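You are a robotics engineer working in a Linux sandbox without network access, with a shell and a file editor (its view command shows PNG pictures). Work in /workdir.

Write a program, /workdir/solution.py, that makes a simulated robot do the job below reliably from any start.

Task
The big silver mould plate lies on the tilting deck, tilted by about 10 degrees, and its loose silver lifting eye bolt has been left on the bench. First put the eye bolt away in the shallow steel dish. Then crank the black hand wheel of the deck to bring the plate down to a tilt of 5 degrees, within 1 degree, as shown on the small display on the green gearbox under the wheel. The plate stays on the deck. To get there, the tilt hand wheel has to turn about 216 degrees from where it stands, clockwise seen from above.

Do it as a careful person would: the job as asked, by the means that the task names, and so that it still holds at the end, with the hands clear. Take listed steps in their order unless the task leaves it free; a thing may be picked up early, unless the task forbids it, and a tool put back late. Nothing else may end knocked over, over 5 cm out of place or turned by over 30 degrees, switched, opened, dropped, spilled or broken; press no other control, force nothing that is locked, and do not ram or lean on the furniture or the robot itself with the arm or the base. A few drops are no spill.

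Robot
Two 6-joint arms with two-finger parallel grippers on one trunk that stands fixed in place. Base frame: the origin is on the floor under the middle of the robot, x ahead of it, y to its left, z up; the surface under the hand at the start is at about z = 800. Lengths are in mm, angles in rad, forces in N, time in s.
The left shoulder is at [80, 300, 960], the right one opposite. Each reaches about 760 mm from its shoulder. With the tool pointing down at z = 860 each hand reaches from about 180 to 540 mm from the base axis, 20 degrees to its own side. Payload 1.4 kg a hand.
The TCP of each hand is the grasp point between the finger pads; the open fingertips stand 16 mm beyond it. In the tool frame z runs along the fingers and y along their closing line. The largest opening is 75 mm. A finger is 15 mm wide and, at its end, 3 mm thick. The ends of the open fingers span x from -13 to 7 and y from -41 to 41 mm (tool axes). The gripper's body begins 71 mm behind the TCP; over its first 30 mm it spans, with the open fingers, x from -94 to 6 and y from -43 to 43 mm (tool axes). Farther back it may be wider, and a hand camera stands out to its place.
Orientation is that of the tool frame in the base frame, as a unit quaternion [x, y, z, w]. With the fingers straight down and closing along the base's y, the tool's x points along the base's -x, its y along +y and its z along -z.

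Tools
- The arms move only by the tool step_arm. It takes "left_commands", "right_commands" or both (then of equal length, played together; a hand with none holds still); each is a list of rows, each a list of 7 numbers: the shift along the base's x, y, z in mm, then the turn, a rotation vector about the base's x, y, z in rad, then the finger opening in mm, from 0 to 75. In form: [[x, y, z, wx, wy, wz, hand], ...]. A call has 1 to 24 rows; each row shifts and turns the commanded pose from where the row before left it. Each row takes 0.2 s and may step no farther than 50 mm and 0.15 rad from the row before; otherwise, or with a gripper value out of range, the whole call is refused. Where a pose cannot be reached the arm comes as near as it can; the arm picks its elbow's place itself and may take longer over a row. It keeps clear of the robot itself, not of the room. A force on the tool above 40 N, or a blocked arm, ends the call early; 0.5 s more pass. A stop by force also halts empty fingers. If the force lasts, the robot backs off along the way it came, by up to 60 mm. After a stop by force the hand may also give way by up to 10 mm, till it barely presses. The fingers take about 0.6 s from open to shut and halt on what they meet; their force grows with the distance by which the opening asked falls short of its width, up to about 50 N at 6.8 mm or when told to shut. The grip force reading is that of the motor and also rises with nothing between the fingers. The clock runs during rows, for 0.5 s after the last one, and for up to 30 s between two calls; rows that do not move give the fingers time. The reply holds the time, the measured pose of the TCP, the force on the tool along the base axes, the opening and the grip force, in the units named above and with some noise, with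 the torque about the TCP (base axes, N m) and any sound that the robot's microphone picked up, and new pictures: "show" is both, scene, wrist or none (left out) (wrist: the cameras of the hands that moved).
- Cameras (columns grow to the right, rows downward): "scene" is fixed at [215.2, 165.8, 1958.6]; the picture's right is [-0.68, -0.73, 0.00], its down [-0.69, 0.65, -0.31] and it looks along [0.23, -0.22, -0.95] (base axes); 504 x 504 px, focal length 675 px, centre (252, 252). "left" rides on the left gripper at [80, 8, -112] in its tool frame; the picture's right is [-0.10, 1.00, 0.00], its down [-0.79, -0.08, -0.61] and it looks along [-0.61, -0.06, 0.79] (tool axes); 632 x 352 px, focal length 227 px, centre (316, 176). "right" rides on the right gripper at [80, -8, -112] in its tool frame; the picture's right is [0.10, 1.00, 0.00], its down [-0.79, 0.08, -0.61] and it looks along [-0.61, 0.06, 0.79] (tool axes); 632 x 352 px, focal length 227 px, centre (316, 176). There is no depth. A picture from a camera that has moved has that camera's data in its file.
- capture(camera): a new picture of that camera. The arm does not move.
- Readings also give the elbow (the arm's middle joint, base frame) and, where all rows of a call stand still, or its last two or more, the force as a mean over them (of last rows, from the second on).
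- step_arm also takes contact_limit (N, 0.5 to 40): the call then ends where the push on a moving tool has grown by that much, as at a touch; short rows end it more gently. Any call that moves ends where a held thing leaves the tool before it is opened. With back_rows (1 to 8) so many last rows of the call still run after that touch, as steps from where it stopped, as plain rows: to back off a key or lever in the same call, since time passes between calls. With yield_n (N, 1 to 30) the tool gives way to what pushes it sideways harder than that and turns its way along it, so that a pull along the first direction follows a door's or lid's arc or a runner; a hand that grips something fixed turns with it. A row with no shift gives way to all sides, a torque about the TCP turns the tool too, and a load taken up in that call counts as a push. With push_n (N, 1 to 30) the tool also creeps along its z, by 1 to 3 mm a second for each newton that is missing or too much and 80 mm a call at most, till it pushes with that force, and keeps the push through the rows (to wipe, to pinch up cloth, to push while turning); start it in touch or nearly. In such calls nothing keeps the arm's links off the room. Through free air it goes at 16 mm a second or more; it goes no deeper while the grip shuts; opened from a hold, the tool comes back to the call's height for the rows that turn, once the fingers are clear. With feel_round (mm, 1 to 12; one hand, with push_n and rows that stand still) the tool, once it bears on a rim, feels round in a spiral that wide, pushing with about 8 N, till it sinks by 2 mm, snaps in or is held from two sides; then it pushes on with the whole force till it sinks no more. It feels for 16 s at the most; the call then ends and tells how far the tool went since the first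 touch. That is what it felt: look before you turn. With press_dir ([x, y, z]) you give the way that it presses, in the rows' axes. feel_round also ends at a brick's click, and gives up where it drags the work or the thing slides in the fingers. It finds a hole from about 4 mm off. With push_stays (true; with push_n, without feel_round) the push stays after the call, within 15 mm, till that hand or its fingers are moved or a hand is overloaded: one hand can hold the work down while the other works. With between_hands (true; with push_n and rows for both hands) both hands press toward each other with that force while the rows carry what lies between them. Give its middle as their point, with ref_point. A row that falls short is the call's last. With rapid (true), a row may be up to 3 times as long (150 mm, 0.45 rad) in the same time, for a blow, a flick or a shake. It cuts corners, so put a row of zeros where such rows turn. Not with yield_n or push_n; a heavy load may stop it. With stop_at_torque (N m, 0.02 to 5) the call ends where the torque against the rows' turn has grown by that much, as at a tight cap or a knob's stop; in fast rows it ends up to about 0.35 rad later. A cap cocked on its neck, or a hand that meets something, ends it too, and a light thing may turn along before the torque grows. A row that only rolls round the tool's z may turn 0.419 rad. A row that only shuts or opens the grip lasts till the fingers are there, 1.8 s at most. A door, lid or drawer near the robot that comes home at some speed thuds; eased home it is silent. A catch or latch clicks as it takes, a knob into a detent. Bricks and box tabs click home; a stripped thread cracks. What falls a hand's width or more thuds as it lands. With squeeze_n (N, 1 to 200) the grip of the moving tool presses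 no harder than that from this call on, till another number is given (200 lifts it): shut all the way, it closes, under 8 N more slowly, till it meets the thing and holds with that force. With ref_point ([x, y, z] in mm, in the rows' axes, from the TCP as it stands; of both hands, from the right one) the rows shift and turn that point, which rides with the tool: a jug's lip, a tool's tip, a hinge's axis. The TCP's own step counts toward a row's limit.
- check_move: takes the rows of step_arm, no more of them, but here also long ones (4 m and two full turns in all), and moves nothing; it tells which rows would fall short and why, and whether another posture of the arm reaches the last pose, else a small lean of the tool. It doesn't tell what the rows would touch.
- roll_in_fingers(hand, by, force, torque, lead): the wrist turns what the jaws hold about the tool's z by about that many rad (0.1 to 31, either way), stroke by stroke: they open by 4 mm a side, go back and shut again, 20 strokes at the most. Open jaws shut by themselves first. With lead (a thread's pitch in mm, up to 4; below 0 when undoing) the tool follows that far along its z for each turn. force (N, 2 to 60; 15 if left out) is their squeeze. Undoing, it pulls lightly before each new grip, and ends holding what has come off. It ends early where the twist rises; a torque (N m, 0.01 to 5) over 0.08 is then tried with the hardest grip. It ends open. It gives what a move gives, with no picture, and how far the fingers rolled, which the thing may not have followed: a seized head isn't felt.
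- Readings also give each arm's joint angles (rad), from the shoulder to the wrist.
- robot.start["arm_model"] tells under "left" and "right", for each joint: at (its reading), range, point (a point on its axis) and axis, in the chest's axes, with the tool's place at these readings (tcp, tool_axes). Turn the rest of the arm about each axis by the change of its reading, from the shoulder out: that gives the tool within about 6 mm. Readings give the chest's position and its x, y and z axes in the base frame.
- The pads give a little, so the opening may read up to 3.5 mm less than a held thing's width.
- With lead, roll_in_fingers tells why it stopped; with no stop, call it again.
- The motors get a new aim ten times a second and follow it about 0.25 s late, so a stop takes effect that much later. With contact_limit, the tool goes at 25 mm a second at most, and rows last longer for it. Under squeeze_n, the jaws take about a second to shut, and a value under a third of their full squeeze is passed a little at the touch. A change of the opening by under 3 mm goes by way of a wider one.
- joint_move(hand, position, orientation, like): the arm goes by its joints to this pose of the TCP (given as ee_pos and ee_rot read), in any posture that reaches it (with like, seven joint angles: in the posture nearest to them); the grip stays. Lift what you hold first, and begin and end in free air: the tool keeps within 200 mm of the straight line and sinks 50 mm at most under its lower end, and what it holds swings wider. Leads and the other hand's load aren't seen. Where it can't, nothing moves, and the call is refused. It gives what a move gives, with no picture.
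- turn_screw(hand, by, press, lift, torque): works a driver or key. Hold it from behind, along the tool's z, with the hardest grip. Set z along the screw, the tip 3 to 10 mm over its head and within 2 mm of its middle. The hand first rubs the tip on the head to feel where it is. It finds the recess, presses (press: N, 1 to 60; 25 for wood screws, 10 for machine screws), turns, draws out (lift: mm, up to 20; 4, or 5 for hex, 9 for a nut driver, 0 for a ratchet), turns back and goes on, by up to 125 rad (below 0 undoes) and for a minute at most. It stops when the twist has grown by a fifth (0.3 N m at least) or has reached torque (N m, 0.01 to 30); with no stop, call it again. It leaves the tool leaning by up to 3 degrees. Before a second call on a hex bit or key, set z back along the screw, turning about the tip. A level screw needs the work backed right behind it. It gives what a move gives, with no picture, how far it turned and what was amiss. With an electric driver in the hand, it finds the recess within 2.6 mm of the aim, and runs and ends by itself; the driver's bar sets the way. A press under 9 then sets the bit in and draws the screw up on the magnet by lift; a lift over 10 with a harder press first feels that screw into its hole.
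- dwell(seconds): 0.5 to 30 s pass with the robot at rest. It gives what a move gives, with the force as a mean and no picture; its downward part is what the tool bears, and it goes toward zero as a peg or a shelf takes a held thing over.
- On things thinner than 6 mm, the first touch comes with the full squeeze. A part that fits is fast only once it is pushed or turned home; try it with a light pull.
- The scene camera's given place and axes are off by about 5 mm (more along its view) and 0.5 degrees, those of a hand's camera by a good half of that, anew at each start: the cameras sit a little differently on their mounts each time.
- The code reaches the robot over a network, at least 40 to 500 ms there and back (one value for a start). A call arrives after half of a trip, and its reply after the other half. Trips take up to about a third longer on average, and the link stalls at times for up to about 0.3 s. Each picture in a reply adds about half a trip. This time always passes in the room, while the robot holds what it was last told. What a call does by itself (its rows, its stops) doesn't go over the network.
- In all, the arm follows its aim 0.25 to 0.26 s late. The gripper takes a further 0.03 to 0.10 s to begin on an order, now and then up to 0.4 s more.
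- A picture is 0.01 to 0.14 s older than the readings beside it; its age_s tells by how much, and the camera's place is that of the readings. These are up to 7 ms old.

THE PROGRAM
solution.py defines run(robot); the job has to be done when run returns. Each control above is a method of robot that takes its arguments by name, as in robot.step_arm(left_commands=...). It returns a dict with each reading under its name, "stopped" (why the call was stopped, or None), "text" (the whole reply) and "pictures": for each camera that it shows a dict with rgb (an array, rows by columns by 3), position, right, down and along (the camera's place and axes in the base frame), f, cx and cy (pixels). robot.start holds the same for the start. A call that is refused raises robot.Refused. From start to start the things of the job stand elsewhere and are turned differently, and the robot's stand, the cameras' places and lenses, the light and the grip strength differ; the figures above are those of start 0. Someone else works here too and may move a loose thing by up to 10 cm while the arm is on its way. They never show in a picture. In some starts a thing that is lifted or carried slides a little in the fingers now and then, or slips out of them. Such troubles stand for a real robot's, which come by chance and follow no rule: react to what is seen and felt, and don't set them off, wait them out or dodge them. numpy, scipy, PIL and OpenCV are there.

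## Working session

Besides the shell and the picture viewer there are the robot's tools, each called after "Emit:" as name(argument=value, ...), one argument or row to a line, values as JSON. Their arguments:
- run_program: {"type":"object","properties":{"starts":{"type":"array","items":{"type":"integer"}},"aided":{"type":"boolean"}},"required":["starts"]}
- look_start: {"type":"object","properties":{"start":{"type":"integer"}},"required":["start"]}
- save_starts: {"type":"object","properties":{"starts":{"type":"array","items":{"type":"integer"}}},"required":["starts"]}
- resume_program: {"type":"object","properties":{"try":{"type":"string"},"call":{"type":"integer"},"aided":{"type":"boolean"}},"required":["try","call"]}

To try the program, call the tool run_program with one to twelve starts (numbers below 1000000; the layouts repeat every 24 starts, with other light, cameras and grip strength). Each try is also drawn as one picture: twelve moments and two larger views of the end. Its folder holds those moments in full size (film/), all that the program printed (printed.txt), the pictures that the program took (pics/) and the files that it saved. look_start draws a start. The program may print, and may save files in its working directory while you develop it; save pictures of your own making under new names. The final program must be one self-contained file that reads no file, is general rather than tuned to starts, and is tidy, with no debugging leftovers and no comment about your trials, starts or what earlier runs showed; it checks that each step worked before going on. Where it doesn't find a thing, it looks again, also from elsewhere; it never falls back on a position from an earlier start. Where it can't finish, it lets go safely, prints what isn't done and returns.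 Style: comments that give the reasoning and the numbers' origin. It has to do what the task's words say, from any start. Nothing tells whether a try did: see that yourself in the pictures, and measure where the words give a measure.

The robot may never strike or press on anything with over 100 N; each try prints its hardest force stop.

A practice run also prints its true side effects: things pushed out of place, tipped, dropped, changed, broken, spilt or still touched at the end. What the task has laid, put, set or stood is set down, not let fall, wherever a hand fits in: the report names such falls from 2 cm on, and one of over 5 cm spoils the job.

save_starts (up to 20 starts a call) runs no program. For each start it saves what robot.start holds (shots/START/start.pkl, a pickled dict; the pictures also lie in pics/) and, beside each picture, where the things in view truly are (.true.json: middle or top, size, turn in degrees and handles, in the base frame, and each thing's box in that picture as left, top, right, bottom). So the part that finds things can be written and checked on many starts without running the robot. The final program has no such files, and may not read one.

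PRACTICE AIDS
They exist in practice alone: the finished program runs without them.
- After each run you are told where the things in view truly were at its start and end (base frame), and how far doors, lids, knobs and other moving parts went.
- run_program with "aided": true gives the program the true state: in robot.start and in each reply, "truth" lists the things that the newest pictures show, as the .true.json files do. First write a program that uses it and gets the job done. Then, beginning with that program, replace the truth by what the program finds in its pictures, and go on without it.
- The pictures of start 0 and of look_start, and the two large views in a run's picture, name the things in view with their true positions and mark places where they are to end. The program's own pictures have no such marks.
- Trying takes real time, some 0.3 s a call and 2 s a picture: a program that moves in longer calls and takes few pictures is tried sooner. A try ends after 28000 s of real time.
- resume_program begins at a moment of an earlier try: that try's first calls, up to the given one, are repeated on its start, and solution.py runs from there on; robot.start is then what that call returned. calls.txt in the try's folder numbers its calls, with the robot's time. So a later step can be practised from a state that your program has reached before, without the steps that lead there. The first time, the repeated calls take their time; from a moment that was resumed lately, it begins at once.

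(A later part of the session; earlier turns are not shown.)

View /workdir/view/scene0.png

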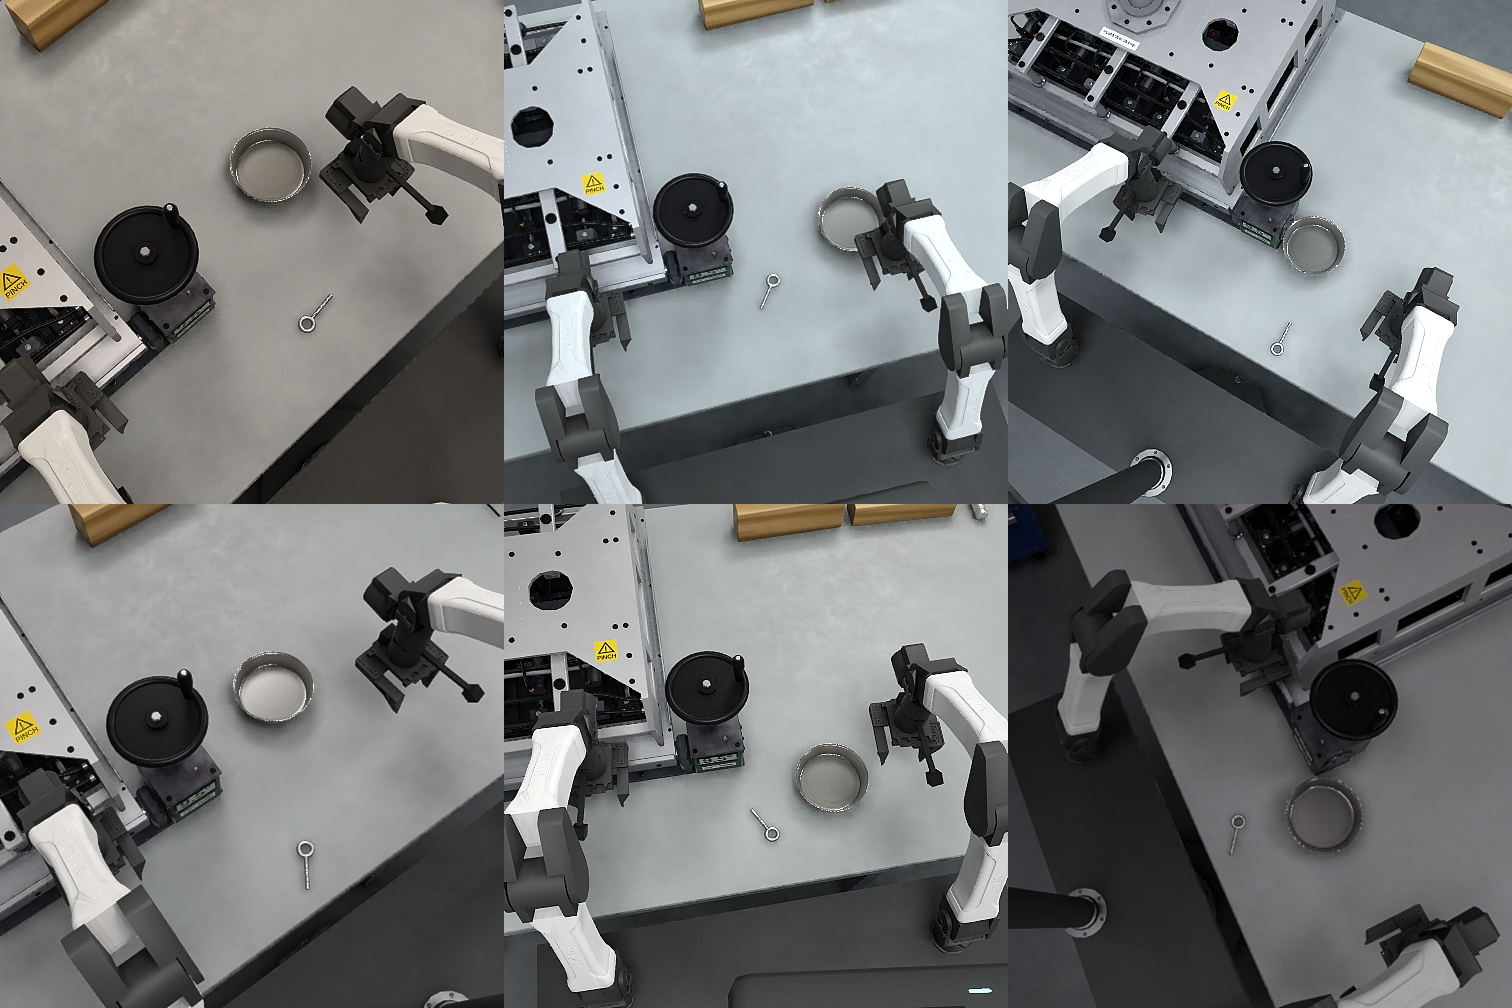

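View /workdir/view/scene1.png

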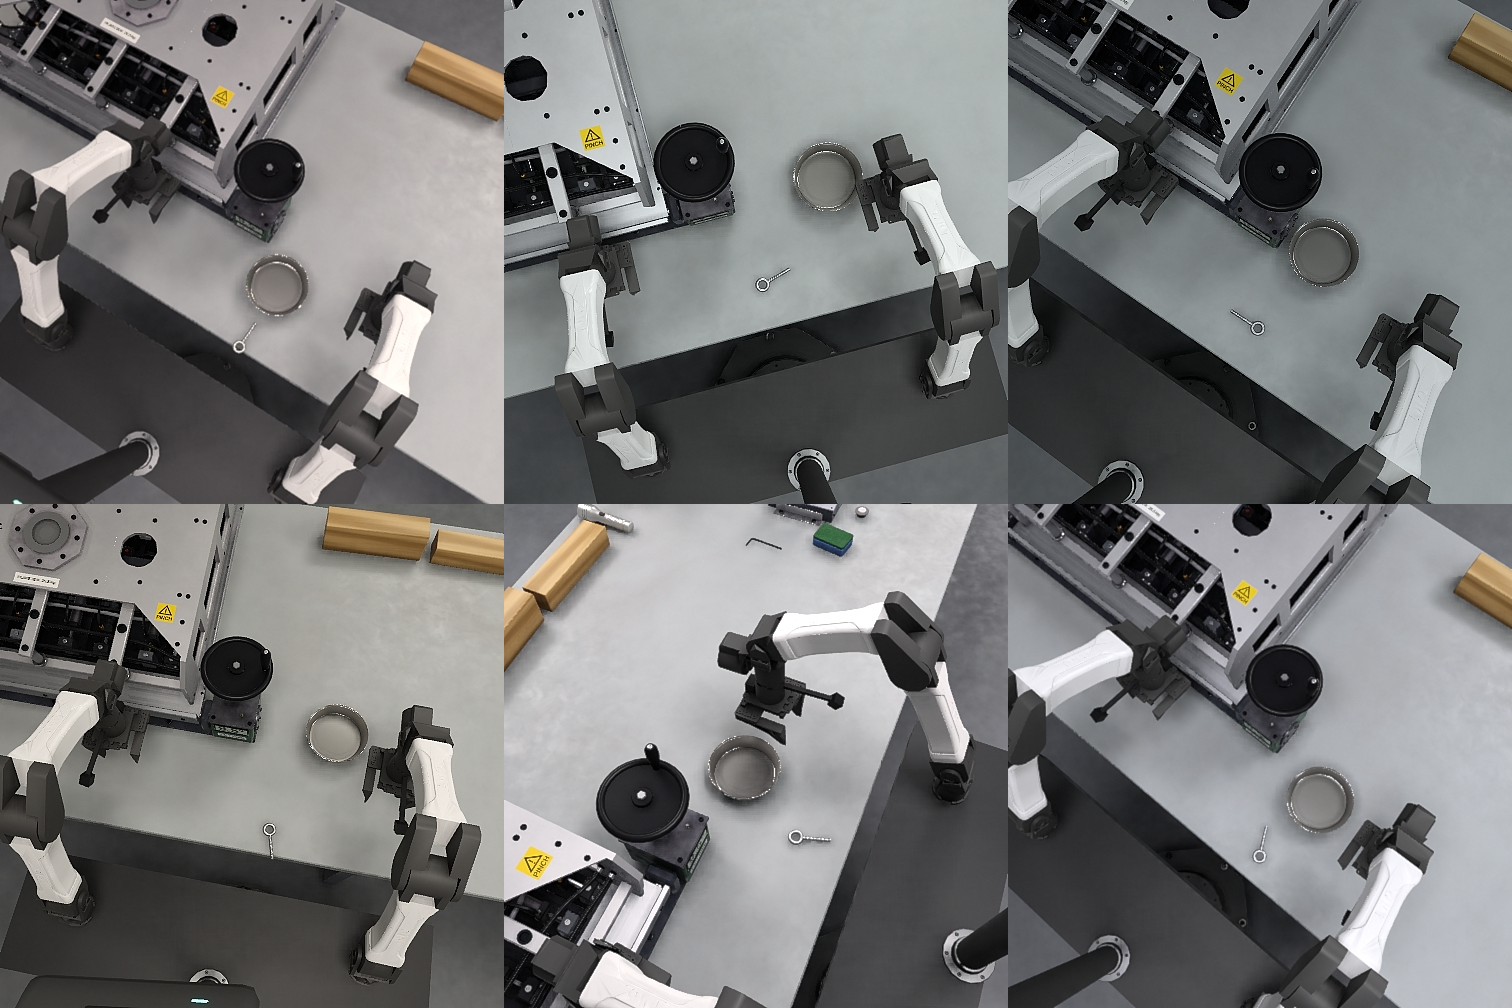

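View /workdir/view/scene2.png

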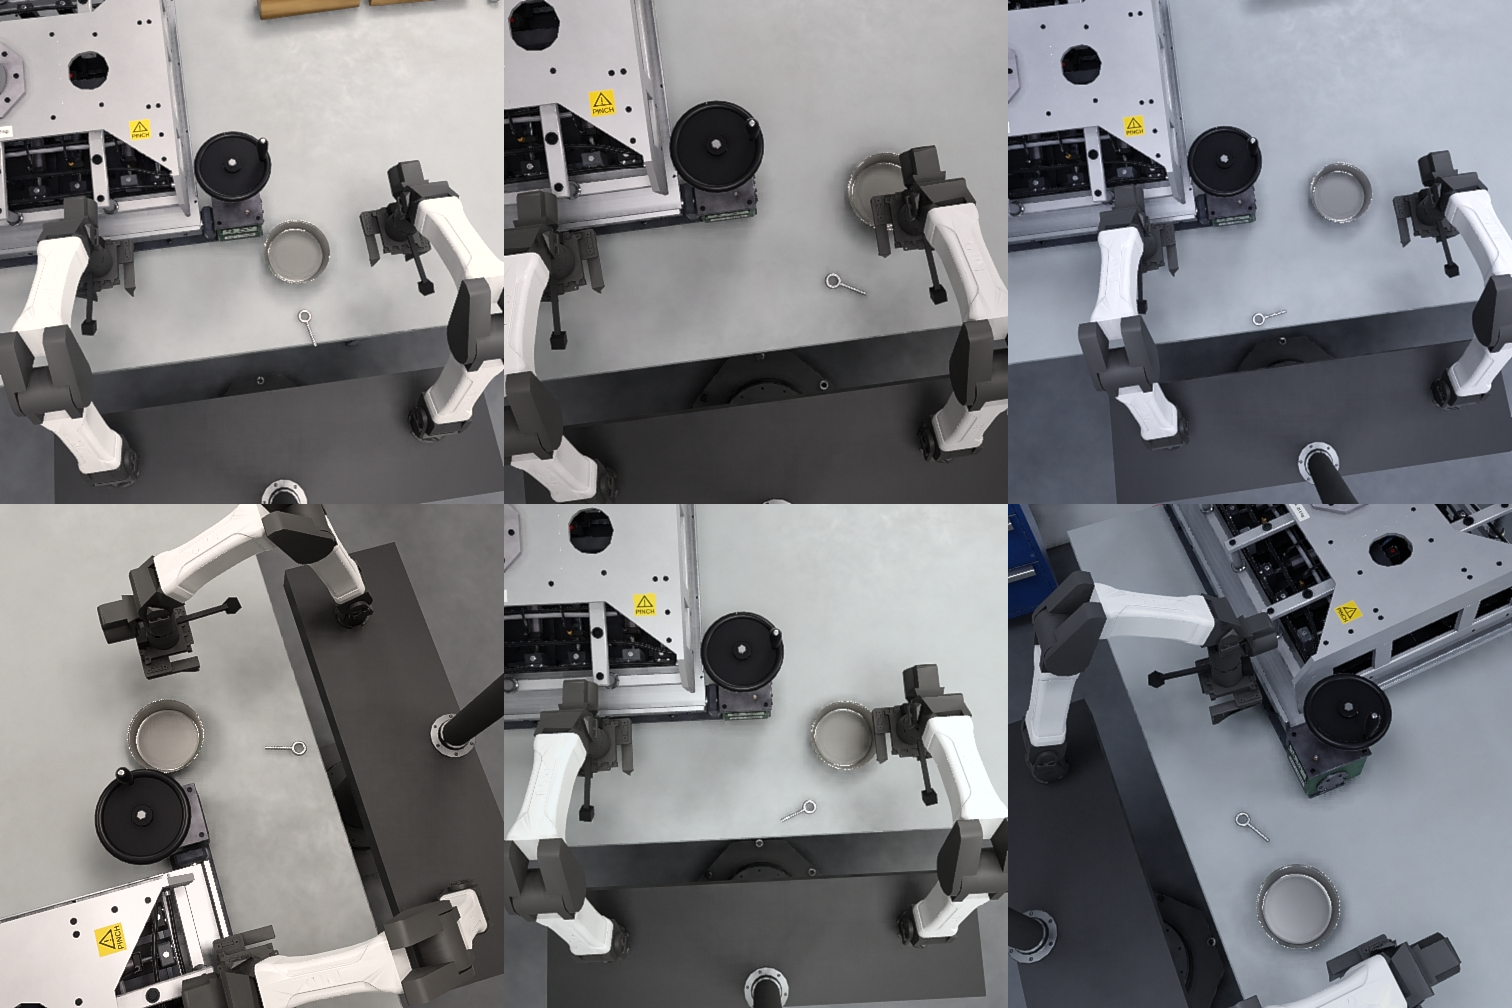

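View /workdir/view/scene3.png

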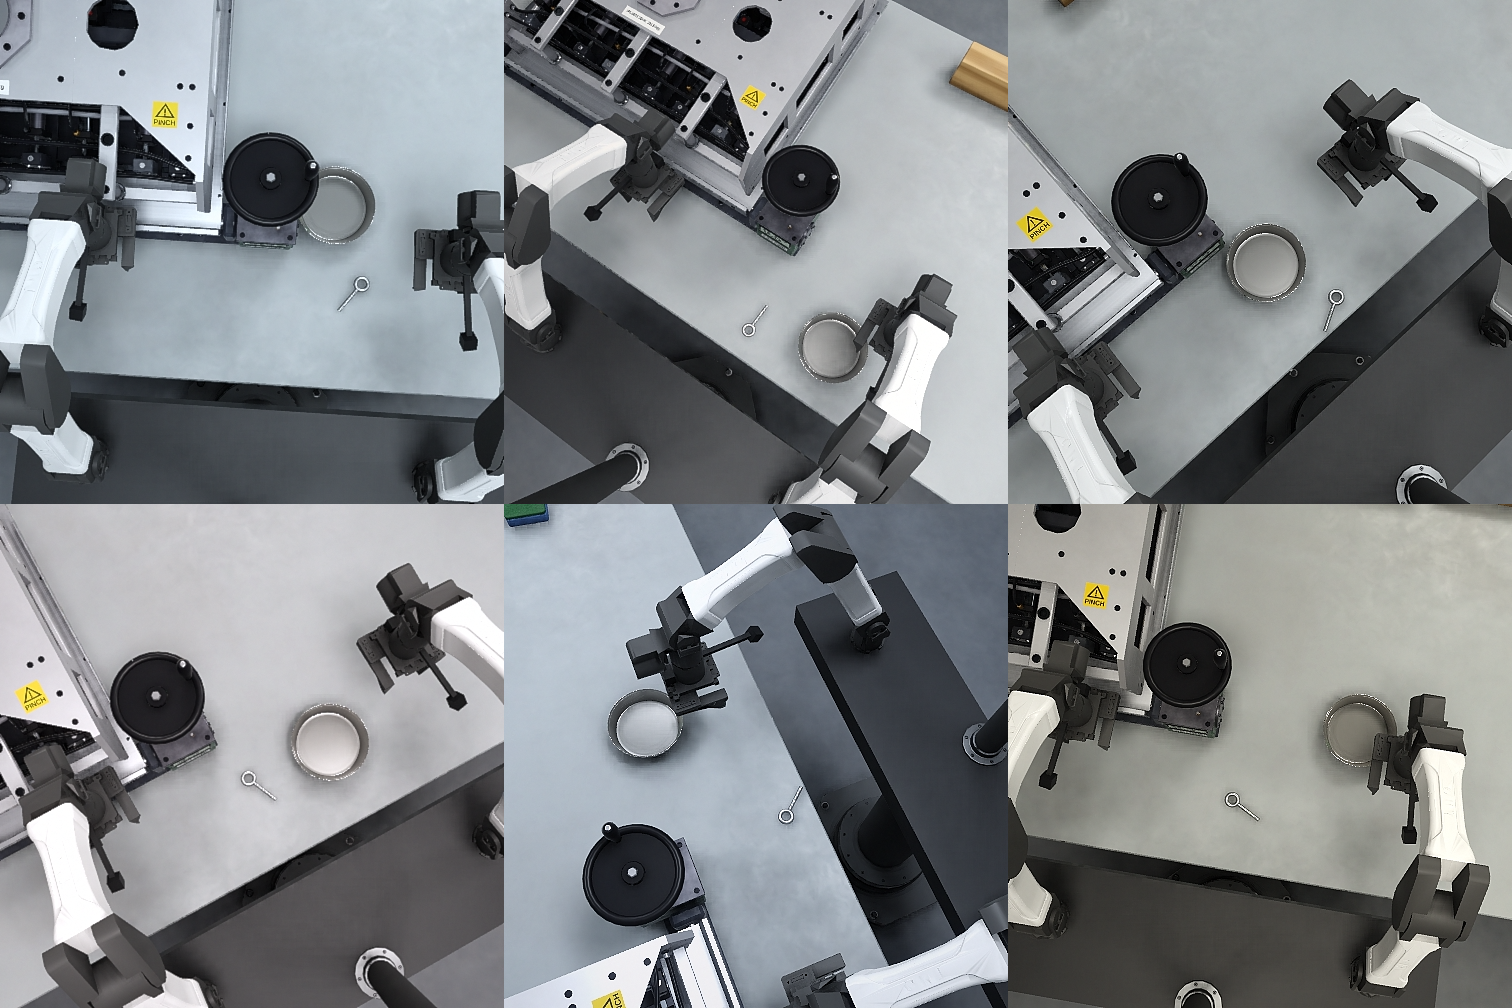

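```bash
cd /workdir; cat > dev/kin.py <<'E'
import numpy as np
from scipy.spatial.transform import Rotation as Rot
def rotv(v): return Rot.from_rotvec(v).as_matrix()
def tool_frame(yaw, pitch, roll=0.):
    """yaw: heading of tool -x; pitch: fingers swung forward from straight down"""
    R0=np.diag([-1.,1,-1])
    return rotv([0,0,yaw])@rotv([0,-pitch,0])@rotv([roll,0,0])@R0
class Kin:
    def __init__(s, start, side):
        m=start['arm_model'][side]; k=[0,1,3,4,5,6]
        c=np.array(start['chest position'])
        s.q0=np.array(m['at'])[k]; s.rng=np.array(m['range'])[k]
        s.pt=np.array(m['point'])[k]+c; s.ax=np.array(m['axis'])[k]; s.ax/=np.linalg.norm(s.ax,axis=1)[:,None]
        s.tcp=np.array(m['tcp'])+c; s.R=np.array(m['tool_axes']).T
    def fk(s,q):
        R=np.eye(3); t=np.zeros(3); P=[];A=[]
        for i in range(6):
            P.append(R@s.pt[i]+t); A.append(R@s.ax[i])
            Ri=rotv(s.ax[i]*(q[i]-s.q0[i]))
            t=t+R@(s.pt[i]-Ri@s.pt[i]); R=R@Ri
        return R@s.tcp+t, R@s.R, np.array(P), np.array(A)
    def ik(s,p,R,q=None):
        q=s.q0.copy() if q is None else q.copy()
        for it in range(60):
            x,Rx,P,A=s.fk(q)
            e=np.r_[p-x,200*Rot.from_matrix(R@Rx.T).as_rotvec()]
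            if np.linalg.norm(e)<.3: break
            J=np.vstack([np.cross(A,x-P).T,200*A.T])
            d=np.linalg.solve(J.T@J+100*np.eye(6),J.T@e)
            q=np.clip(q+d*min(1,.4/np.abs(d).max()),s.rng[:,0],s.rng[:,1])
        return q,np.linalg.norm(e)
E
cat > dev/t1.py <<'E'
import pickle,sys; sys.path.insert(0,'dev')
from kin import *
np.set_printoptions(precision=2,suppress=True,linewidth=150)
s=pickle.load(open('shots/0/start.pkl','rb'))
for side,sy in (('left',300),('right',-300)):
    K=Kin(s,side)
    for W in ((545,15),(545,115),(595,115),(645,15),(645,115)):
        for pitch in (30,45,55,65):
            out=[]
            for a in (-84,-180,-270,-300):
                p=np.array([W[0]+60*np.cos(np.radians(a)),W[1]+60*np.sin(np.radians(a)),1060])
                yaw=np.arctan2(W[1]-sy,W[0]-60)
                q,e=K.ik(p,tool_frame(yaw,np.radians(pitch)))
                out.append(f'{e:4.0f} el {q[2]:.2f} w {q[3]:5.2f}')
            print(side,W,pitch,' | '.join(out))
E
python3 dev/t1.py
python3 - <<'E'
import pickle, numpy as np, cv2
from PIL import Image
S=[pickle.load(open(f'/workdir/shots/{i}/start.pkl','rb')) for i in range(24)]
a=S[0]['pictures']['scene']['rgb']; b=S[22]['pictures']['scene']['rgb']; c=S[10]['pictures']['scene']['rgb']
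ims=[a[60:240,300:480],b[90:270,90:270],c[70:250,190:370],a[180:360,60:240],S[17]['pictures']['scene']['rgb'][140:320,250:430],c[220:400,70:250]]
ims=[cv2.resize(((i/255.)**0.6*255).astype('u1'),None,fx=2.7,fy=2.7,interpolation=cv2.INTER_CUBIC) for i in ims]
Image.fromarray(np.vstack([np.hstack(ims[:3]),np.hstack(ims[3:])])).save('/workdir/view/a.png')
E
```

```text
left (545, 15) 30   68 el 0.13 w  1.37 |    7 el 0.40 w  1.39 |   24 el 0.03 w  1.54 |   45 el 0.03 w  1.49
left (545, 15) 45   16 el 0.52 w  0.98 |    0 el 1.15 w  0.79 |    0 el 0.97 w  0.85 |    0 el 0.63 w  0.99
left (545, 15) 55    0 el 0.86 w  0.65 |    0 el 1.47 w  0.45 |    0 el 1.35 w  0.48 |    0 el 1.15 w  0.54
left (545, 15) 65    0 el 1.25 w  0.24 |    0 el 1.73 w  0.12 |    0 el 1.62 w  0.14 |    0 el 1.46 w  0.18
left (545, 115) 30   34 el 0.03 w  1.52 |    0 el 0.89 w  1.22 |    1 el 0.24 w  1.50 |   22 el 0.03 w  1.54
left (545, 115) 45    0 el 0.84 w  0.90 |    0 el 1.43 w  0.72 |    0 el 1.21 w  0.77 |    0 el 0.99 w  0.84
left (545, 115) 55    0 el 1.26 w  0.51 |    0 el 1.69 w  0.41 |    0 el 1.52 w  0.44 |    0 el 1.36 w  0.48
left (545, 115) 65    0 el 1.55 w  0.16 |    0 el 1.93 w  0.11 |    0 el 1.77 w  0.12 |    0 el 1.63 w  0.14
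left (595, 115) 30   64 el 0.03 w  1.44 |    7 el 0.12 w  1.54 |   35 el 0.03 w  1.52 |   55 el 0.03 w  1.47
left (595, 115) 45   13 el 0.07 w  1.23 |    0 el 1.16 w  0.78 |    0 el 0.83 w  0.90 |    2 el 0.24 w  1.16
left (595, 115) 55    0 el 0.91 w  0.63 |    0 el 1.48 w  0.44 |    0 el 1.25 w  0.51 |    0 el 1.03 w  0.58
left (595, 115) 65    0 el 1.29 w  0.23 |    0 el 1.74 w  0.12 |    0 el 1.55 w  0.16 |    0 el 1.38 w  0.21
left (645, 15) 30  126 el 0.03 w  1.30 |   66 el 0.03 w  1.44 |   86 el 0.03 w  1.39 |  107 el 0.03 w  1.34
left (645, 15) 45   74 el 0.03 w  1.09 |   16 el 0.13 w  1.19 |   35 el 0.03 w  1.19 |   56 el 0.03 w  1.13
left (645, 15) 55   42 el 0.10 w  0.90 |    0 el 0.89 w  0.63 |    0 el 0.41 w  0.85 |   22 el 0.03 w  0.98
left (645, 15) 65    7 el 0.37 w  0.59 |    0 el 1.28 w  0.23 |    0 el 1.05 w  0.32 |    0 el 0.73 w  0.45
left (645, 115) 30   95 el 0.03 w  1.37 |   39 el 0.03 w  1.50 |   67 el 0.03 w  1.44 |   88 el 0.03 w  1.38
left (645, 115) 45   44 el 0.03 w  1.16 |    0 el 0.76 w  0.93 |   16 el 0.03 w  1.24 |   36 el 0.03 w  1.18
left (645, 115) 55    8 el 0.10 w  0.98 |    0 el 1.21 w  0.52 |    0 el 0.87 w  0.64 |    0 el 0.24 w  0.93
left (645, 115) 65    0 el 0.93 w  0.36 |    0 el 1.52 w  0.16 |    0 el 1.26 w  0.24 |    0 el 1.03 w  0.33
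right (545, 15) 30   37 el 0.03 w  1.51 |   19 el 0.43 w  1.34 |   73 el 0.18 w  1.31 |   90 el 0.10 w  1.34
right (545, 15) 45    0 el 0.79 w  0.92 |    0 el 1.02 w  0.83 |   26 el 0.43 w  1.01 |   39 el 0.10 w  1.14
right (545, 15) 55    0 el 1.23 w  0.52 |    0 el 1.38 w  0.47 |    0 el 0.69 w  0.72 |    2 el 0.24 w  0.92
right (545, 15) 65    0 el 1.53 w  0.16 |    0 el 1.65 w  0.13 |    0 el 1.16 w  0.27 |    0 el 1.01 w  0.33
right (545, 115) 30   71 el 0.14 w  1.36 |   64 el 0.43 w  1.24 |  120 el 0.12 w  1.25 |  126 el 0.17 w  1.16
right (545, 115) 45   20 el 0.48 w  0.99 |   12 el 0.46 w  1.02 |   71 el 0.43 w  0.89 |   82 el 0.43 w  0.86
right (545, 115) 55    0 el 0.78 w  0.68 |    0 el 0.92 w  0.62 |   37 el 0.43 w  0.74 |   49 el 0.43 w  0.71
right (545, 115) 65    0 el 1.21 w  0.26 |    0 el 1.30 w  0.23 |    2 el 0.24 w  0.67 |   17 el 0.43 w  0.55
right (595, 115) 30  100 el 0.03 w  1.35 |   77 el 0.22 w  1.20 |  144 el 0.14 w  1.17 |  160 el 0.08 w  1.20
right (595, 115) 45   49 el 0.14 w  1.09 |   37 el 0.43 w  0.97 |   97 el 0.03 w  1.04 |  104 el 0.17 w  0.90
right (595, 115) 55   15 el 0.03 w  1.00 |    1 el 0.24 w  0.93 |   64 el 0.43 w  0.68 |   77 el 0.03 w  0.85
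right (595, 115) 65    0 el 0.85 w  0.40 |    0 el 1.02 w  0.33 |   33 el 0.43 w  0.51 |   46 el 0.43 w  0.48
right (645, 15) 30   98 el 0.03 w  1.36 |   76 el 0.03 w  1.41 |  133 el 0.03 w  1.28 |  148 el 0.03 w  1.25
right (645, 15) 45   46 el 0.03 w  1.15 |   25 el 0.16 w  1.14 |   82 el 0.07 w  1.05 |   97 el 0.03 w  1.03
right (645, 15) 55   13 el 0.07 w  0.99 |    0 el 0.71 w  0.71 |   49 el 0.15 w  0.85 |   65 el 0.07 w  0.87
right (645, 15) 65    0 el 0.89 w  0.38 |    0 el 1.17 w  0.27 |   17 el 0.03 w  0.75 |   34 el 0.15 w  0.65
right (645, 115) 30  129 el 0.03 w  1.29 |  114 el 0.12 w  1.27 |  175 el 0.05 w  1.19 |  189 el 0.03 w  1.17
right (645, 115) 45   78 el 0.03 w  1.08 |   64 el 0.11 w  1.07 |  122 el 0.14 w  0.90 |  138 el 0.08 w  0.92
right (645, 115) 55   46 el 0.10 w  0.89 |   30 el 0.43 w  0.76 |   86 el 0.20 w  0.67 |  105 el 0.14 w  0.72
right (645, 115) 65   13 el 0.03 w  0.76 |    0 el 0.53 w  0.54 |   62 el 0.43 w  0.45 |   76 el 0.17 w  0.54
```

View /workdir/view/a.png

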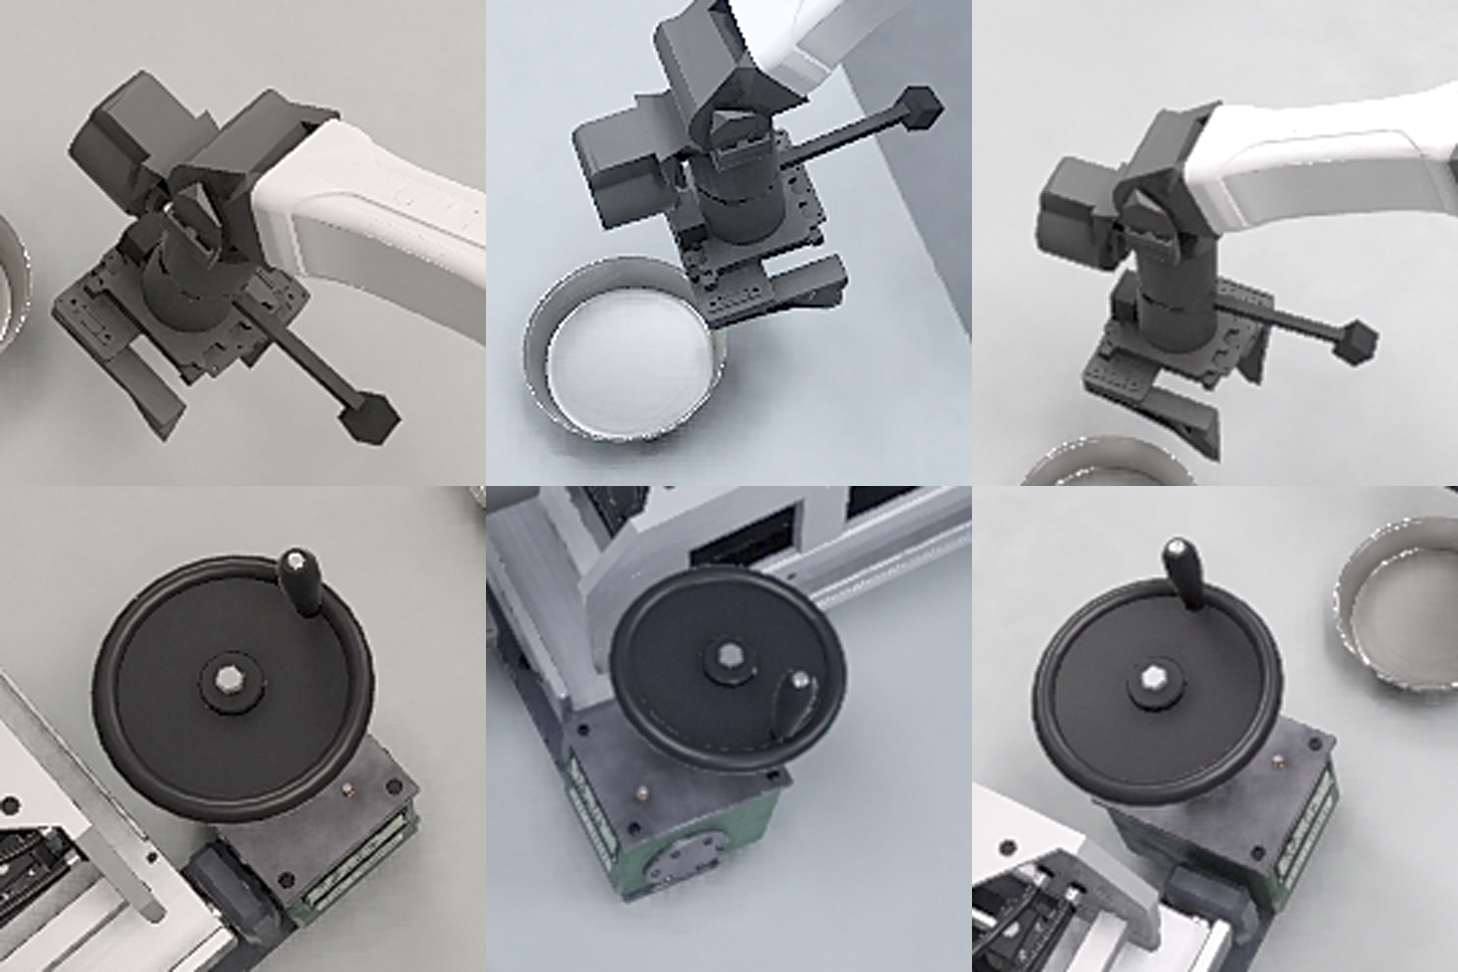

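```bash
cd /workdir; cat > dev/base.py <<'E'
import pickle
np.set_printoptions(precision=1,suppress=True,linewidth=170)
LOG=[]
def keep(tag,r):
    LOG.append((tag,r)); pickle.dump(LOG,open('log.pkl','wb'))
def truth(r,name):
    for t in r.get('truth',[]) if isinstance(r.get('truth'),list) else r['truth']['things']:
        if t['name']==name: return t
class Arm:
    def __init__(s,robot,side):
        s.robot=robot; s.side=side; s.read(robot.start); s.cp=s.p.copy(); s.cR=s.R.copy(); s.open=75.
    def read(s,r):
        s.r=r; s.p=np.array(r[s.side+'_ee_pos']); s.R=Rot.from_quat(r[s.side+'_ee_rot']).as_matrix()
        s.f=np.array(r[s.side+'_wrist_force']); s.w=r[s.side+'_opening']
    def rows(s,rows,**k):
        r=s.robot.step_arm(**{s.side+'_commands':[[float(x) for x in w] for w in rows]},**k); s.read(r)
        for w in rows: s.cp=s.cp+w[:3]; s.cR=rotv(w[3:6])@s.cR
        print(f"t {r['clock']:.1f} cmd",s.cp,'err',s.p-s.cp,'rot',np.degrees(Rot.from_matrix(s.R@s.cR.T).as_rotvec()),'f',s.f,'w',s.w,r[s.side+'_grip_force'],r['stopped'])
        return r
    def go(s,p,R=None,w=None,step=30,still=0,**k):
        R=s.cR if R is None else R
        if w is not None: s.open=w
        d=np.array(p)-s.cp; v=Rot.from_matrix(R@s.cR.T).as_rotvec()
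        n=int(max(1,np.ceil(np.linalg.norm(d)/step),np.ceil(np.linalg.norm(v)/.12)))
        rows=[np.r_[d/n,v/n,s.open]]*n+[np.r_[np.zeros(6),s.open]]*still
        for i in range(0,len(rows),24): r=s.rows(rows[i:i+24],**k)
        return r
E
cat > dev/e1.py <<'E'
def run(robot):
    print(robot.start.keys()); print(robot.start['truth'])
    A=Arm(robot,'right'); L=Arm(robot,'left')
    keep('start',robot.start)
    r=A.go([394,-300,950]); print(r['text'])
    r=A.go(A.cp,still=2)
    r=A.go(A.cp,still=2)
    keep('up',A.go([334,-109,900],tool_frame(0.5,0),show='both'))
    keep('b2',A.go([334,-109,850],tool_frame(0.5,0),show='wrist'))
    keep('b3',A.go([334,-109,850],tool_frame(0.5,0.4),show='wrist'))
    keep('disp',A.go([400,0,900],tool_frame(0.4,0.4),show='wrist'))
    keep('disp2',A.go([420,50,900],tool_frame(0.2,0.6),show='wrist'))
    A.go([380,-30,1000],tool_frame(0.5,0.6))
    keep('wheel',A.go([470,-60,1080],tool_frame(0.7,1.0),show='both'))
    keep('other',A.go([380,0,1000],tool_frame(1.4,0.9),show='both'))
    A.go([380,-200,1000],tool_frame(0.3,0.3))
    keep('dish',A.go([560,-233,900],tool_frame(0.1,0.4),show='both'))
    A.go([380,-300,950],tool_frame(0.,0.))
    L.go([380,300,1000])
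    keep('l1',L.go([400,150,1080],tool_frame(-0.45,1.1),show='both'))
    keep('l2',L.go([500,30,1075],tool_frame(-0.45,1.1),show='both'))
E
cat dev/kin.py dev/base.py dev/e1.py > solution.py
```

```text
(no output)
```

Emit:
run_program(
  starts=[0],
  aided=true,
)

```text
start 0: the program ran to its end; ended at 28 s after 17 calls; force stops 0; side effects: none; picture: runs/003_start0/film.png
truly, at the start (base frame, mm): eye bolt middle [334.0, -109.0, 804.0], turned -83.0 degrees; steel parts dish middle [587.0, -233.0, 821.0], turned -14.0 degrees; tilt hand wheel middle [546.0, 55.0, 1021.0], turned to 455.7 degrees (shut 0.0, open 2160.0); tilting deck middle [769.0, 530.0, 889.0], turned to 9.5 degrees (shut 0.0, open 45.0)
truly, at the end (base frame, mm): eye bolt middle [334.0, -109.0, 804.0], turned -83.0 degrees; steel parts dish middle [587.0, -233.0, 821.0], turned -14.0 degrees; tilt hand wheel middle [546.0, 55.0, 1021.0], turned to 455.7 degrees (shut 0.0, open 2160.0)
truly, parts that move: tilt hand wheel turns from 0 (shut) to 2160 (open) degrees: 455.7 at the start, 455.7 to 455.7 on the way, 455.7 at the end; tilting deck turns from 0 (shut) to 45 (open) degrees: 9.5 at the start, 9.5 to 9.5 on the way, 9.5 at the end
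[-1.4  0.4 -2.6] w 75.0 0.0 None
clock: 1.1
left_ee_pos: [395.7, 303.2, 887.1]
left_ee_rot: [-0.001, 1.0, 0.003, -0.003]
left_wrist_force: [0.1, 0.6, -0.3]
left_ft_torque: [-0.03, 0.01, -0.02]
left_opening: 74.8
left_grip_force: 0.0
left_joint angles: [-0.007, 0.464, 0.0, 1.623, 1.059, 1.576, -0.005]
left_elbow: [197.2, 301.5, 1195.4]
right_ee_pos: [392.3, -300.4, 944.4]
right_ee_rot: [0.0, 1.0, 0.003, -0.014]
right_wrist_force: [-1.4, 0.4, -2.6]
right_ft_torque: [-0.02, -0.07, 0.01]
right_opening: 75.0
right_grip_force: 0.0
right_joint angles: [-0.003, 0.436, 0.0, 1.438, 1.297, 1.564, -0.003]
right_elbow: [189.7, -301.2, 1199.8]
right joints allow a turn about the tool's z of: [2.094, -2.094]
chest position: [0.2, -0.1, 959.9]
chest axes: [[1.0, 0.0, 0.0], [0.0, 1.0, 0.0], [0.0, 0.0, 1.0]]
t 2.3 cmd [ 394. -300.  950.] err [-1.5 -0.3 -5.6] rot [-0.1  0.8  0. ] f [-0.1 -0.3 -1.8] w 75.0 0.0 None
t 3.5 cmd [ 394. -300.  950.] err [-1.5 -0.3 -5.6] rot [-0.1  0.8  0. ] f [ 0.1 -0.2 -1.7] w 75.0 0.1 None
t 5.4 cmd [ 334. -109.  900.] err [-2.6 -1.6  0.8] rot [0.  0.4 0.1] f [-5.  -2.9 -1.3] w 75.0 0.1 None
t 6.5 cmd [ 334. -109.  850.] err [0.2 1.4 3.9] rot [ 0.4 -0.2  0.1] f [0.1 0.8 1.3] w 75.0 0.0 None
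t 7.8 cmd [ 334. -109.  850.] err [-0.2  1.2 -0.7] rot [-0.3  0.5  0.2] f [ 3.4  1.2 -0.3] w 75.0 0.1 None
t 9.4 cmd [400.  -0. 900.] err [ 0.  -1.7  2.5] rot [0.4 0.1 0.1] f [-5.5 -5.4 -1.5] w 75.0 0.1 None
t 10.7 cmd [420.  50. 900.] err [-1.7 -2.   2.2] rot [-0.3  0.3  0.2] f [-0.8 -2.3  0.8] w 75.0 0.1 None
t 12.3 cmd [ 380.  -30. 1000.] err [ 2.7  3.3 -1.7] rot [-0.  -0.6 -0.2] f [5.2 4.9 2.5] w 75.0 0.1 None
t 13.8 cmd [ 470.  -60. 1080.] err [-2.7  0.  -9. ] rot [-0.9  1.4 -0.3] f [3.7 3.6 1.2] w 75.0 0.0 None
t 15.6 cmd [ 380.    0. 1000.] err [ 2.4 -0.6  5.6] rot [ 0.1 -1.1 -0.5] f [-2.  -2.   0.3] w 75.0 0.0 None
t 18.5 cmd [ 380. -200. 1000.] err [-1.5  1.5  1.1] rot [ 0.1 -0.   0.4] f [-5.3 -1.9 -4.9] w 75.0 0.1 None
t 20.4 cmd [ 560. -233.  900.] err [-5.4  1.7  2.5] rot [-0.2  1.   0.6] f [-11.9  -1.1  -2.1] w 75.0 0.0 None
t 22.4 cmd [ 380. -300.  950.] err [ 2.4  1.3 -2.8] rot [-0.2 -0.2 -0.2] f [5.9 0.  1.1] w 75.0 0.0 None
t 23.8 cmd [ 380.  300. 1000.] err [-0.5  0.9 -6.6] rot [-0.   1.  -0.1] f [-1.9  0.8 -3.7] w 74.8 0.0 None
t 26.4 cmd [ 400.  150. 1080.] err [-0.1 -0.4  0. ] rot [-0.2  0.5 -0. ] f [ 2.  -1.3  1.9] w 74.8 0.0 None
t 28.2 cmd [ 500.   30. 1075.] err [-2.1  2.9 -1.2] rot [ 0.3  0.4 -0.1] f [-6.2  4.9 -3.9] w 74.8 0.0 None
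```

```bash
cd /workdir; ls runs/003_start0 runs/003_start0/pics; head -c 1500 runs/003_start0/printed.txt; cat > dev/mont.py <<'E'
import pickle,sys,numpy as np,cv2
from PIL import Image
def mont(ims,cols,path,gamma=1.0):
    h=max(i.shape[0] for i in ims); w=max(i.shape[1] for i in ims)
    rows=(len(ims)+cols-1)//cols
    o=np.zeros((rows*h,cols*w,3),'u1')
    for k,i in enumerate(ims):
        if i.ndim==2: i=np.dstack([i]*3)
        o[k//cols*h:k//cols*h+i.shape[0],k%cols*w:k%cols*w+i.shape[1]]=i
    if gamma!=1: o=((o/255.)**gamma*255).astype('u1')
    Image.fromarray(o).save(path)
def lab(im,t):
    im=im.copy(); cv2.putText(im,str(t),(4,14),0,.5,(255,255,0),1); return im
E
python3 - <<'E'
import sys; sys.path.insert(0,'dev')
from mont import *
L=pickle.load(open('runs/003_start0/log.pkl','rb'))
ims=[]
for t,r in L[1:]:
    c='left' if t[0]=='l' else 'right'
    ims.append(lab(r['pictures'][c]['rgb'],t))
mont(ims,2,'view/a.png',0.8)
E
```

```text
runs/003_start0:
calls.txt
film
film.png
log.pkl
pics
printed.txt
solution.py

runs/003_start0/pics:
000_left.json
000_left.png
000_right.json
000_right.png
000_scene.json
000_scene.png
004_right.json
004_right.png
004_scene.json
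004_scene.png
005_right.json
005_right.png
006_right.json
006_right.png
007_right.json
007_right.png
008_right.json
008_right.png
011_right.json
011_right.png
011_scene.json
011_scene.png
012_right.json
012_right.png
012_scene.json
012_scene.png
014_right.json
014_right.png
014_scene.json
014_scene.png
017_left.json
017_left.png
017_scene.json
017_scene.png
018_left.json
018_left.png
018_scene.json
018_scene.png
dict_keys(['stopped', 'text', 'clock', 'left_ee_pos', 'left_ee_rot', 'left_wrist_force', 'left_ft_torque', 'left_opening', 'left_grip_force', 'left_joint angles', 'left_elbow', 'right_ee_pos', 'right_ee_rot', 'right_wrist_force', 'right_ft_torque', 'right_opening', 'right_grip_force', 'right_joint angles', 'right_elbow', 'chest position', 'chest axes', 'truth', 'pictures', 'arm_model'])
[{'name': 'eye bolt', 'centre': [334.0, -109.0, 804.0], 'size': [85.0, 32.0, 8.0], 'yaw': -83.0, 'tilt': 0, 'foot_top_z': [800.0, 808.0]}, {'name': 'steel parts dish', 'centre': [587.0, -233.0, 821.0], 'size': [150.0, 146.0, 42.0], 'yaw': -14.0, 'tilt': 0, 'foot_top_z': [800.0, 842.0]}, {'name': 'tilt hand wheel', 'centre': [546.0, 55.0, 1021.0], 'handles': [[551.0, 5.0, 1057.0]], 'moves': 'turns', 'axis': [0.0, 0.0, 1.0], 'pivot': [545.0, 65.0, 1002.0], 'now': 455.7, 'shut_open': [0.0, 2160.0]}, {'name': 'tilting deck', 'centre': [769.0, 530.0, 889.0], 'moves': 'turns', 'axis': [0.0, -1.0, 0.0], 'pivot': [500.0, 530.0, 837.0], 'now': 9.5, 'shut_open': [0.0, 45.0]}]
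t 1.1 cmd [ 394. -300.  950.] err [-1.7 -0.4 -5.6] rot [-0.1  0.8  0. ] f [-1.4  0.4 -2.6] w 75.0 0.0 None
clock: 1.1
left_ee_pos: [395.7, 303.2, 887.1]
left_ee_rot: [-0.001, 1.0, 0.003, -0.003]
left_wrist_force: [0.1, 0.6, -0.3]
left_ft_torque: [-0.03, 0.01, -0.02]
left_opening: 74.8
left_grip_force: 0.0
left_joint angles: [-0.007, 0.464, 0.0, 1.623, 1.059, 1.576, -0.005]
left_elbow: [197.2, 301.5, 1195.4]
right_ee_pos: [392.3, -3
```

View /workdir/view/a.png

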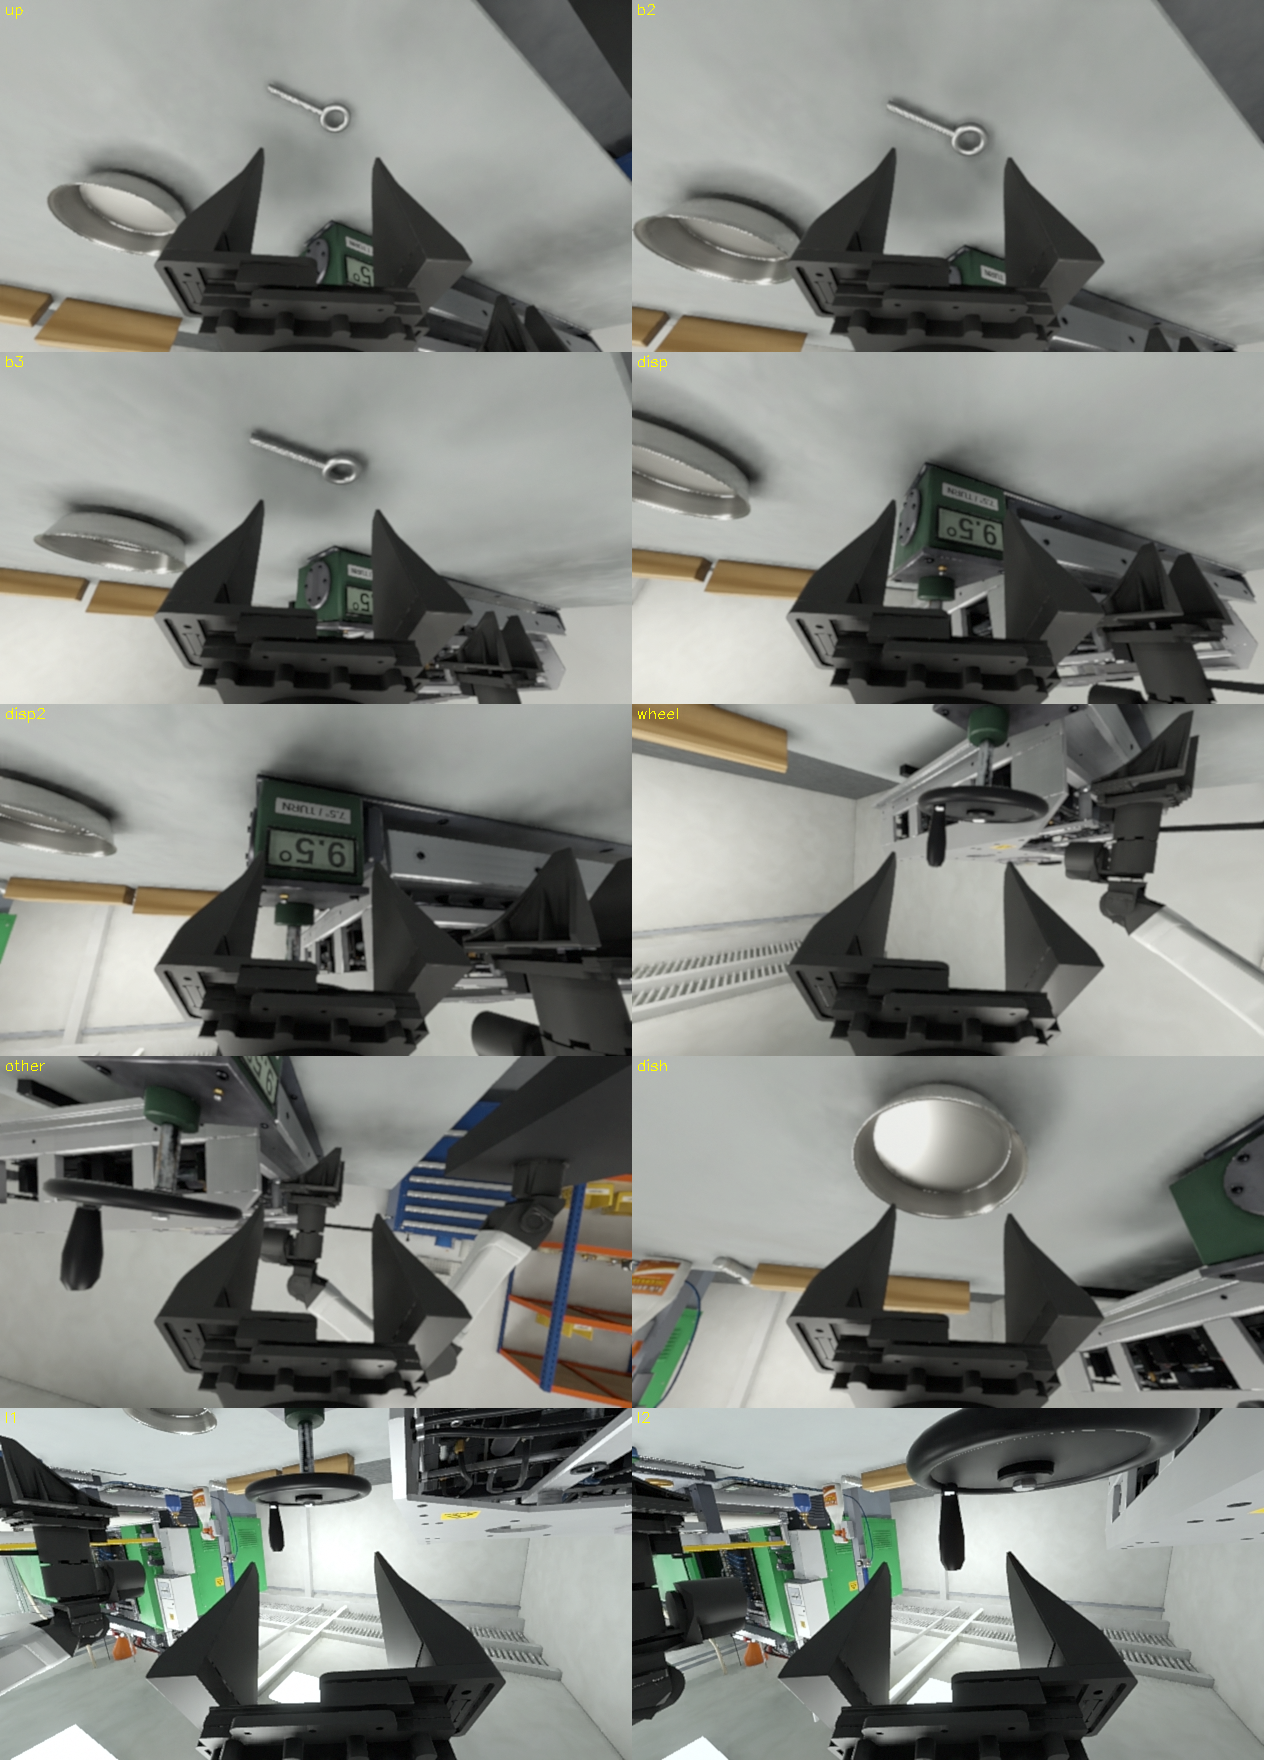

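```bash
cd /workdir; cat > dev/e2.py <<'E'
def run(robot):
    A=Arm(robot,'right'); L=Arm(robot,'left')
    keep('start',robot.start)
    b=truth(robot.start,'eye bolt'); d=truth(robot.start,'steel parts dish'); w=truth(robot.start,'tilt hand wheel')
    by=np.radians(b['yaw']); u=np.array([np.cos(by),np.sin(by),0]); c=np.array(b['centre'])
    rad=np.arctan2(c[1]+300,c[0]-60)
    yaw=rad+((by-rad+np.pi/2)%np.pi-np.pi/2)
    R=tool_frame(yaw,0.4); tip=R@np.array([-3,0,16.])
    g=c+5*u; g[2]=800
    A.go([394,-300,920])
    keep('h1',A.go(g-tip+[0,0,70],R,w=40,show='both'))
    keep('h2',A.go(g-tip+[0,0,25],R,show='wrist'))
    print('descend')
    for i in range(12):
        r=A.go(A.cp-[0,0,3],still=2)
        print('    tip',A.p+A.R@np.array([-3,0,16.]))
    keep('down',A.go(A.cp,show='wrist'))
    A.go(A.cp+[0,0,6],still=2)
    keep('shut',A.go(A.cp,w=0,still=2,show='wrist'))
    keep('lift',A.go(A.cp+[0,0,30],step=10,still=2,show='both'))
    dc=np.array(d['centre']); rad=np.arctan2(dc[1]+300,dc[0]-60)
    R=tool_frame(rad,0.4); tip=R@np.array([-3,0,16.])
    A.go(A.cp+[0,0,45])
    keep('over',A.go(np.r_[dc[:2],865]-tip,R,show='both'))
    A.go(A.cp-[0,0,40])
    r=A.go(A.cp-[0,0,40],step=4,contact_limit=4); print(r['text'])
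    print('    tip',A.p+A.R@np.array([-3,0,16.]))
    A.cp=A.p.copy(); A.cR=A.R.copy()
    keep('put',A.go(A.cp,still=2,show='wrist'))
    keep('open',A.go(A.cp,w=35,still=2,show='wrist'))
    keep('off',A.go(A.cp+[0,0,100],show='both'))
    A.go([250,-340,950],tool_frame(-0.2,0),w=75)
    L.go([380,300,1000])
    h=np.array(w['handles'][0]); o=np.array(w['pivot']); yaw=np.arctan2(o[1]-300,o[0]-60); e=np.array([np.cos(yaw),np.sin(yaw),0])
    R=tool_frame(yaw,1.1)
    L.go(h-150*e+[0,0,30],R)
    keep('l1',L.go(h-60*e+[0,0,5],show='both'))
    keep('l2',L.go(h+10*e+[0,0,5],step=15,show='both'))
    keep('l3',L.go(L.cp,w=0,still=3,squeeze_n=20,show='both'))
    a0=np.arctan2(h[1]-o[1],h[0]-o[0]); c0=L.cp-60*np.array([np.cos(a0),np.sin(a0),0])
    for k in range(6):
        rows=[];p=L.cp
        for j in range(1,7):
            a=a0-np.radians(36*k+6*j); n=c0+60*np.array([np.cos(a),np.sin(a),0]); rows.append(np.r_[n-p,0,0,0,0]); p=n
        r=L.rows(rows,show='both'); keep(f'lc{k}',r)
        t=truth(r,'tilt hand wheel'); print('   wheel',t['now'],'want',455.7-36*(k+1),'tcp-handle',L.p-t['handles'][0],r['left_ft_torque'])
    L.go(L.cp,w=75,still=3)
    keep('lback',L.go(L.cp-100*e+[0,0,20],show='both'))
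    L.go([380,120,1050],tool_frame(-0.2,0.6))
    keep('ldisp',L.go([400,65,900],tool_frame(0,0.6),show='both'))
E
cat dev/kin.py dev/base.py dev/e2.py > solution.py
```

```text
(no output)
```

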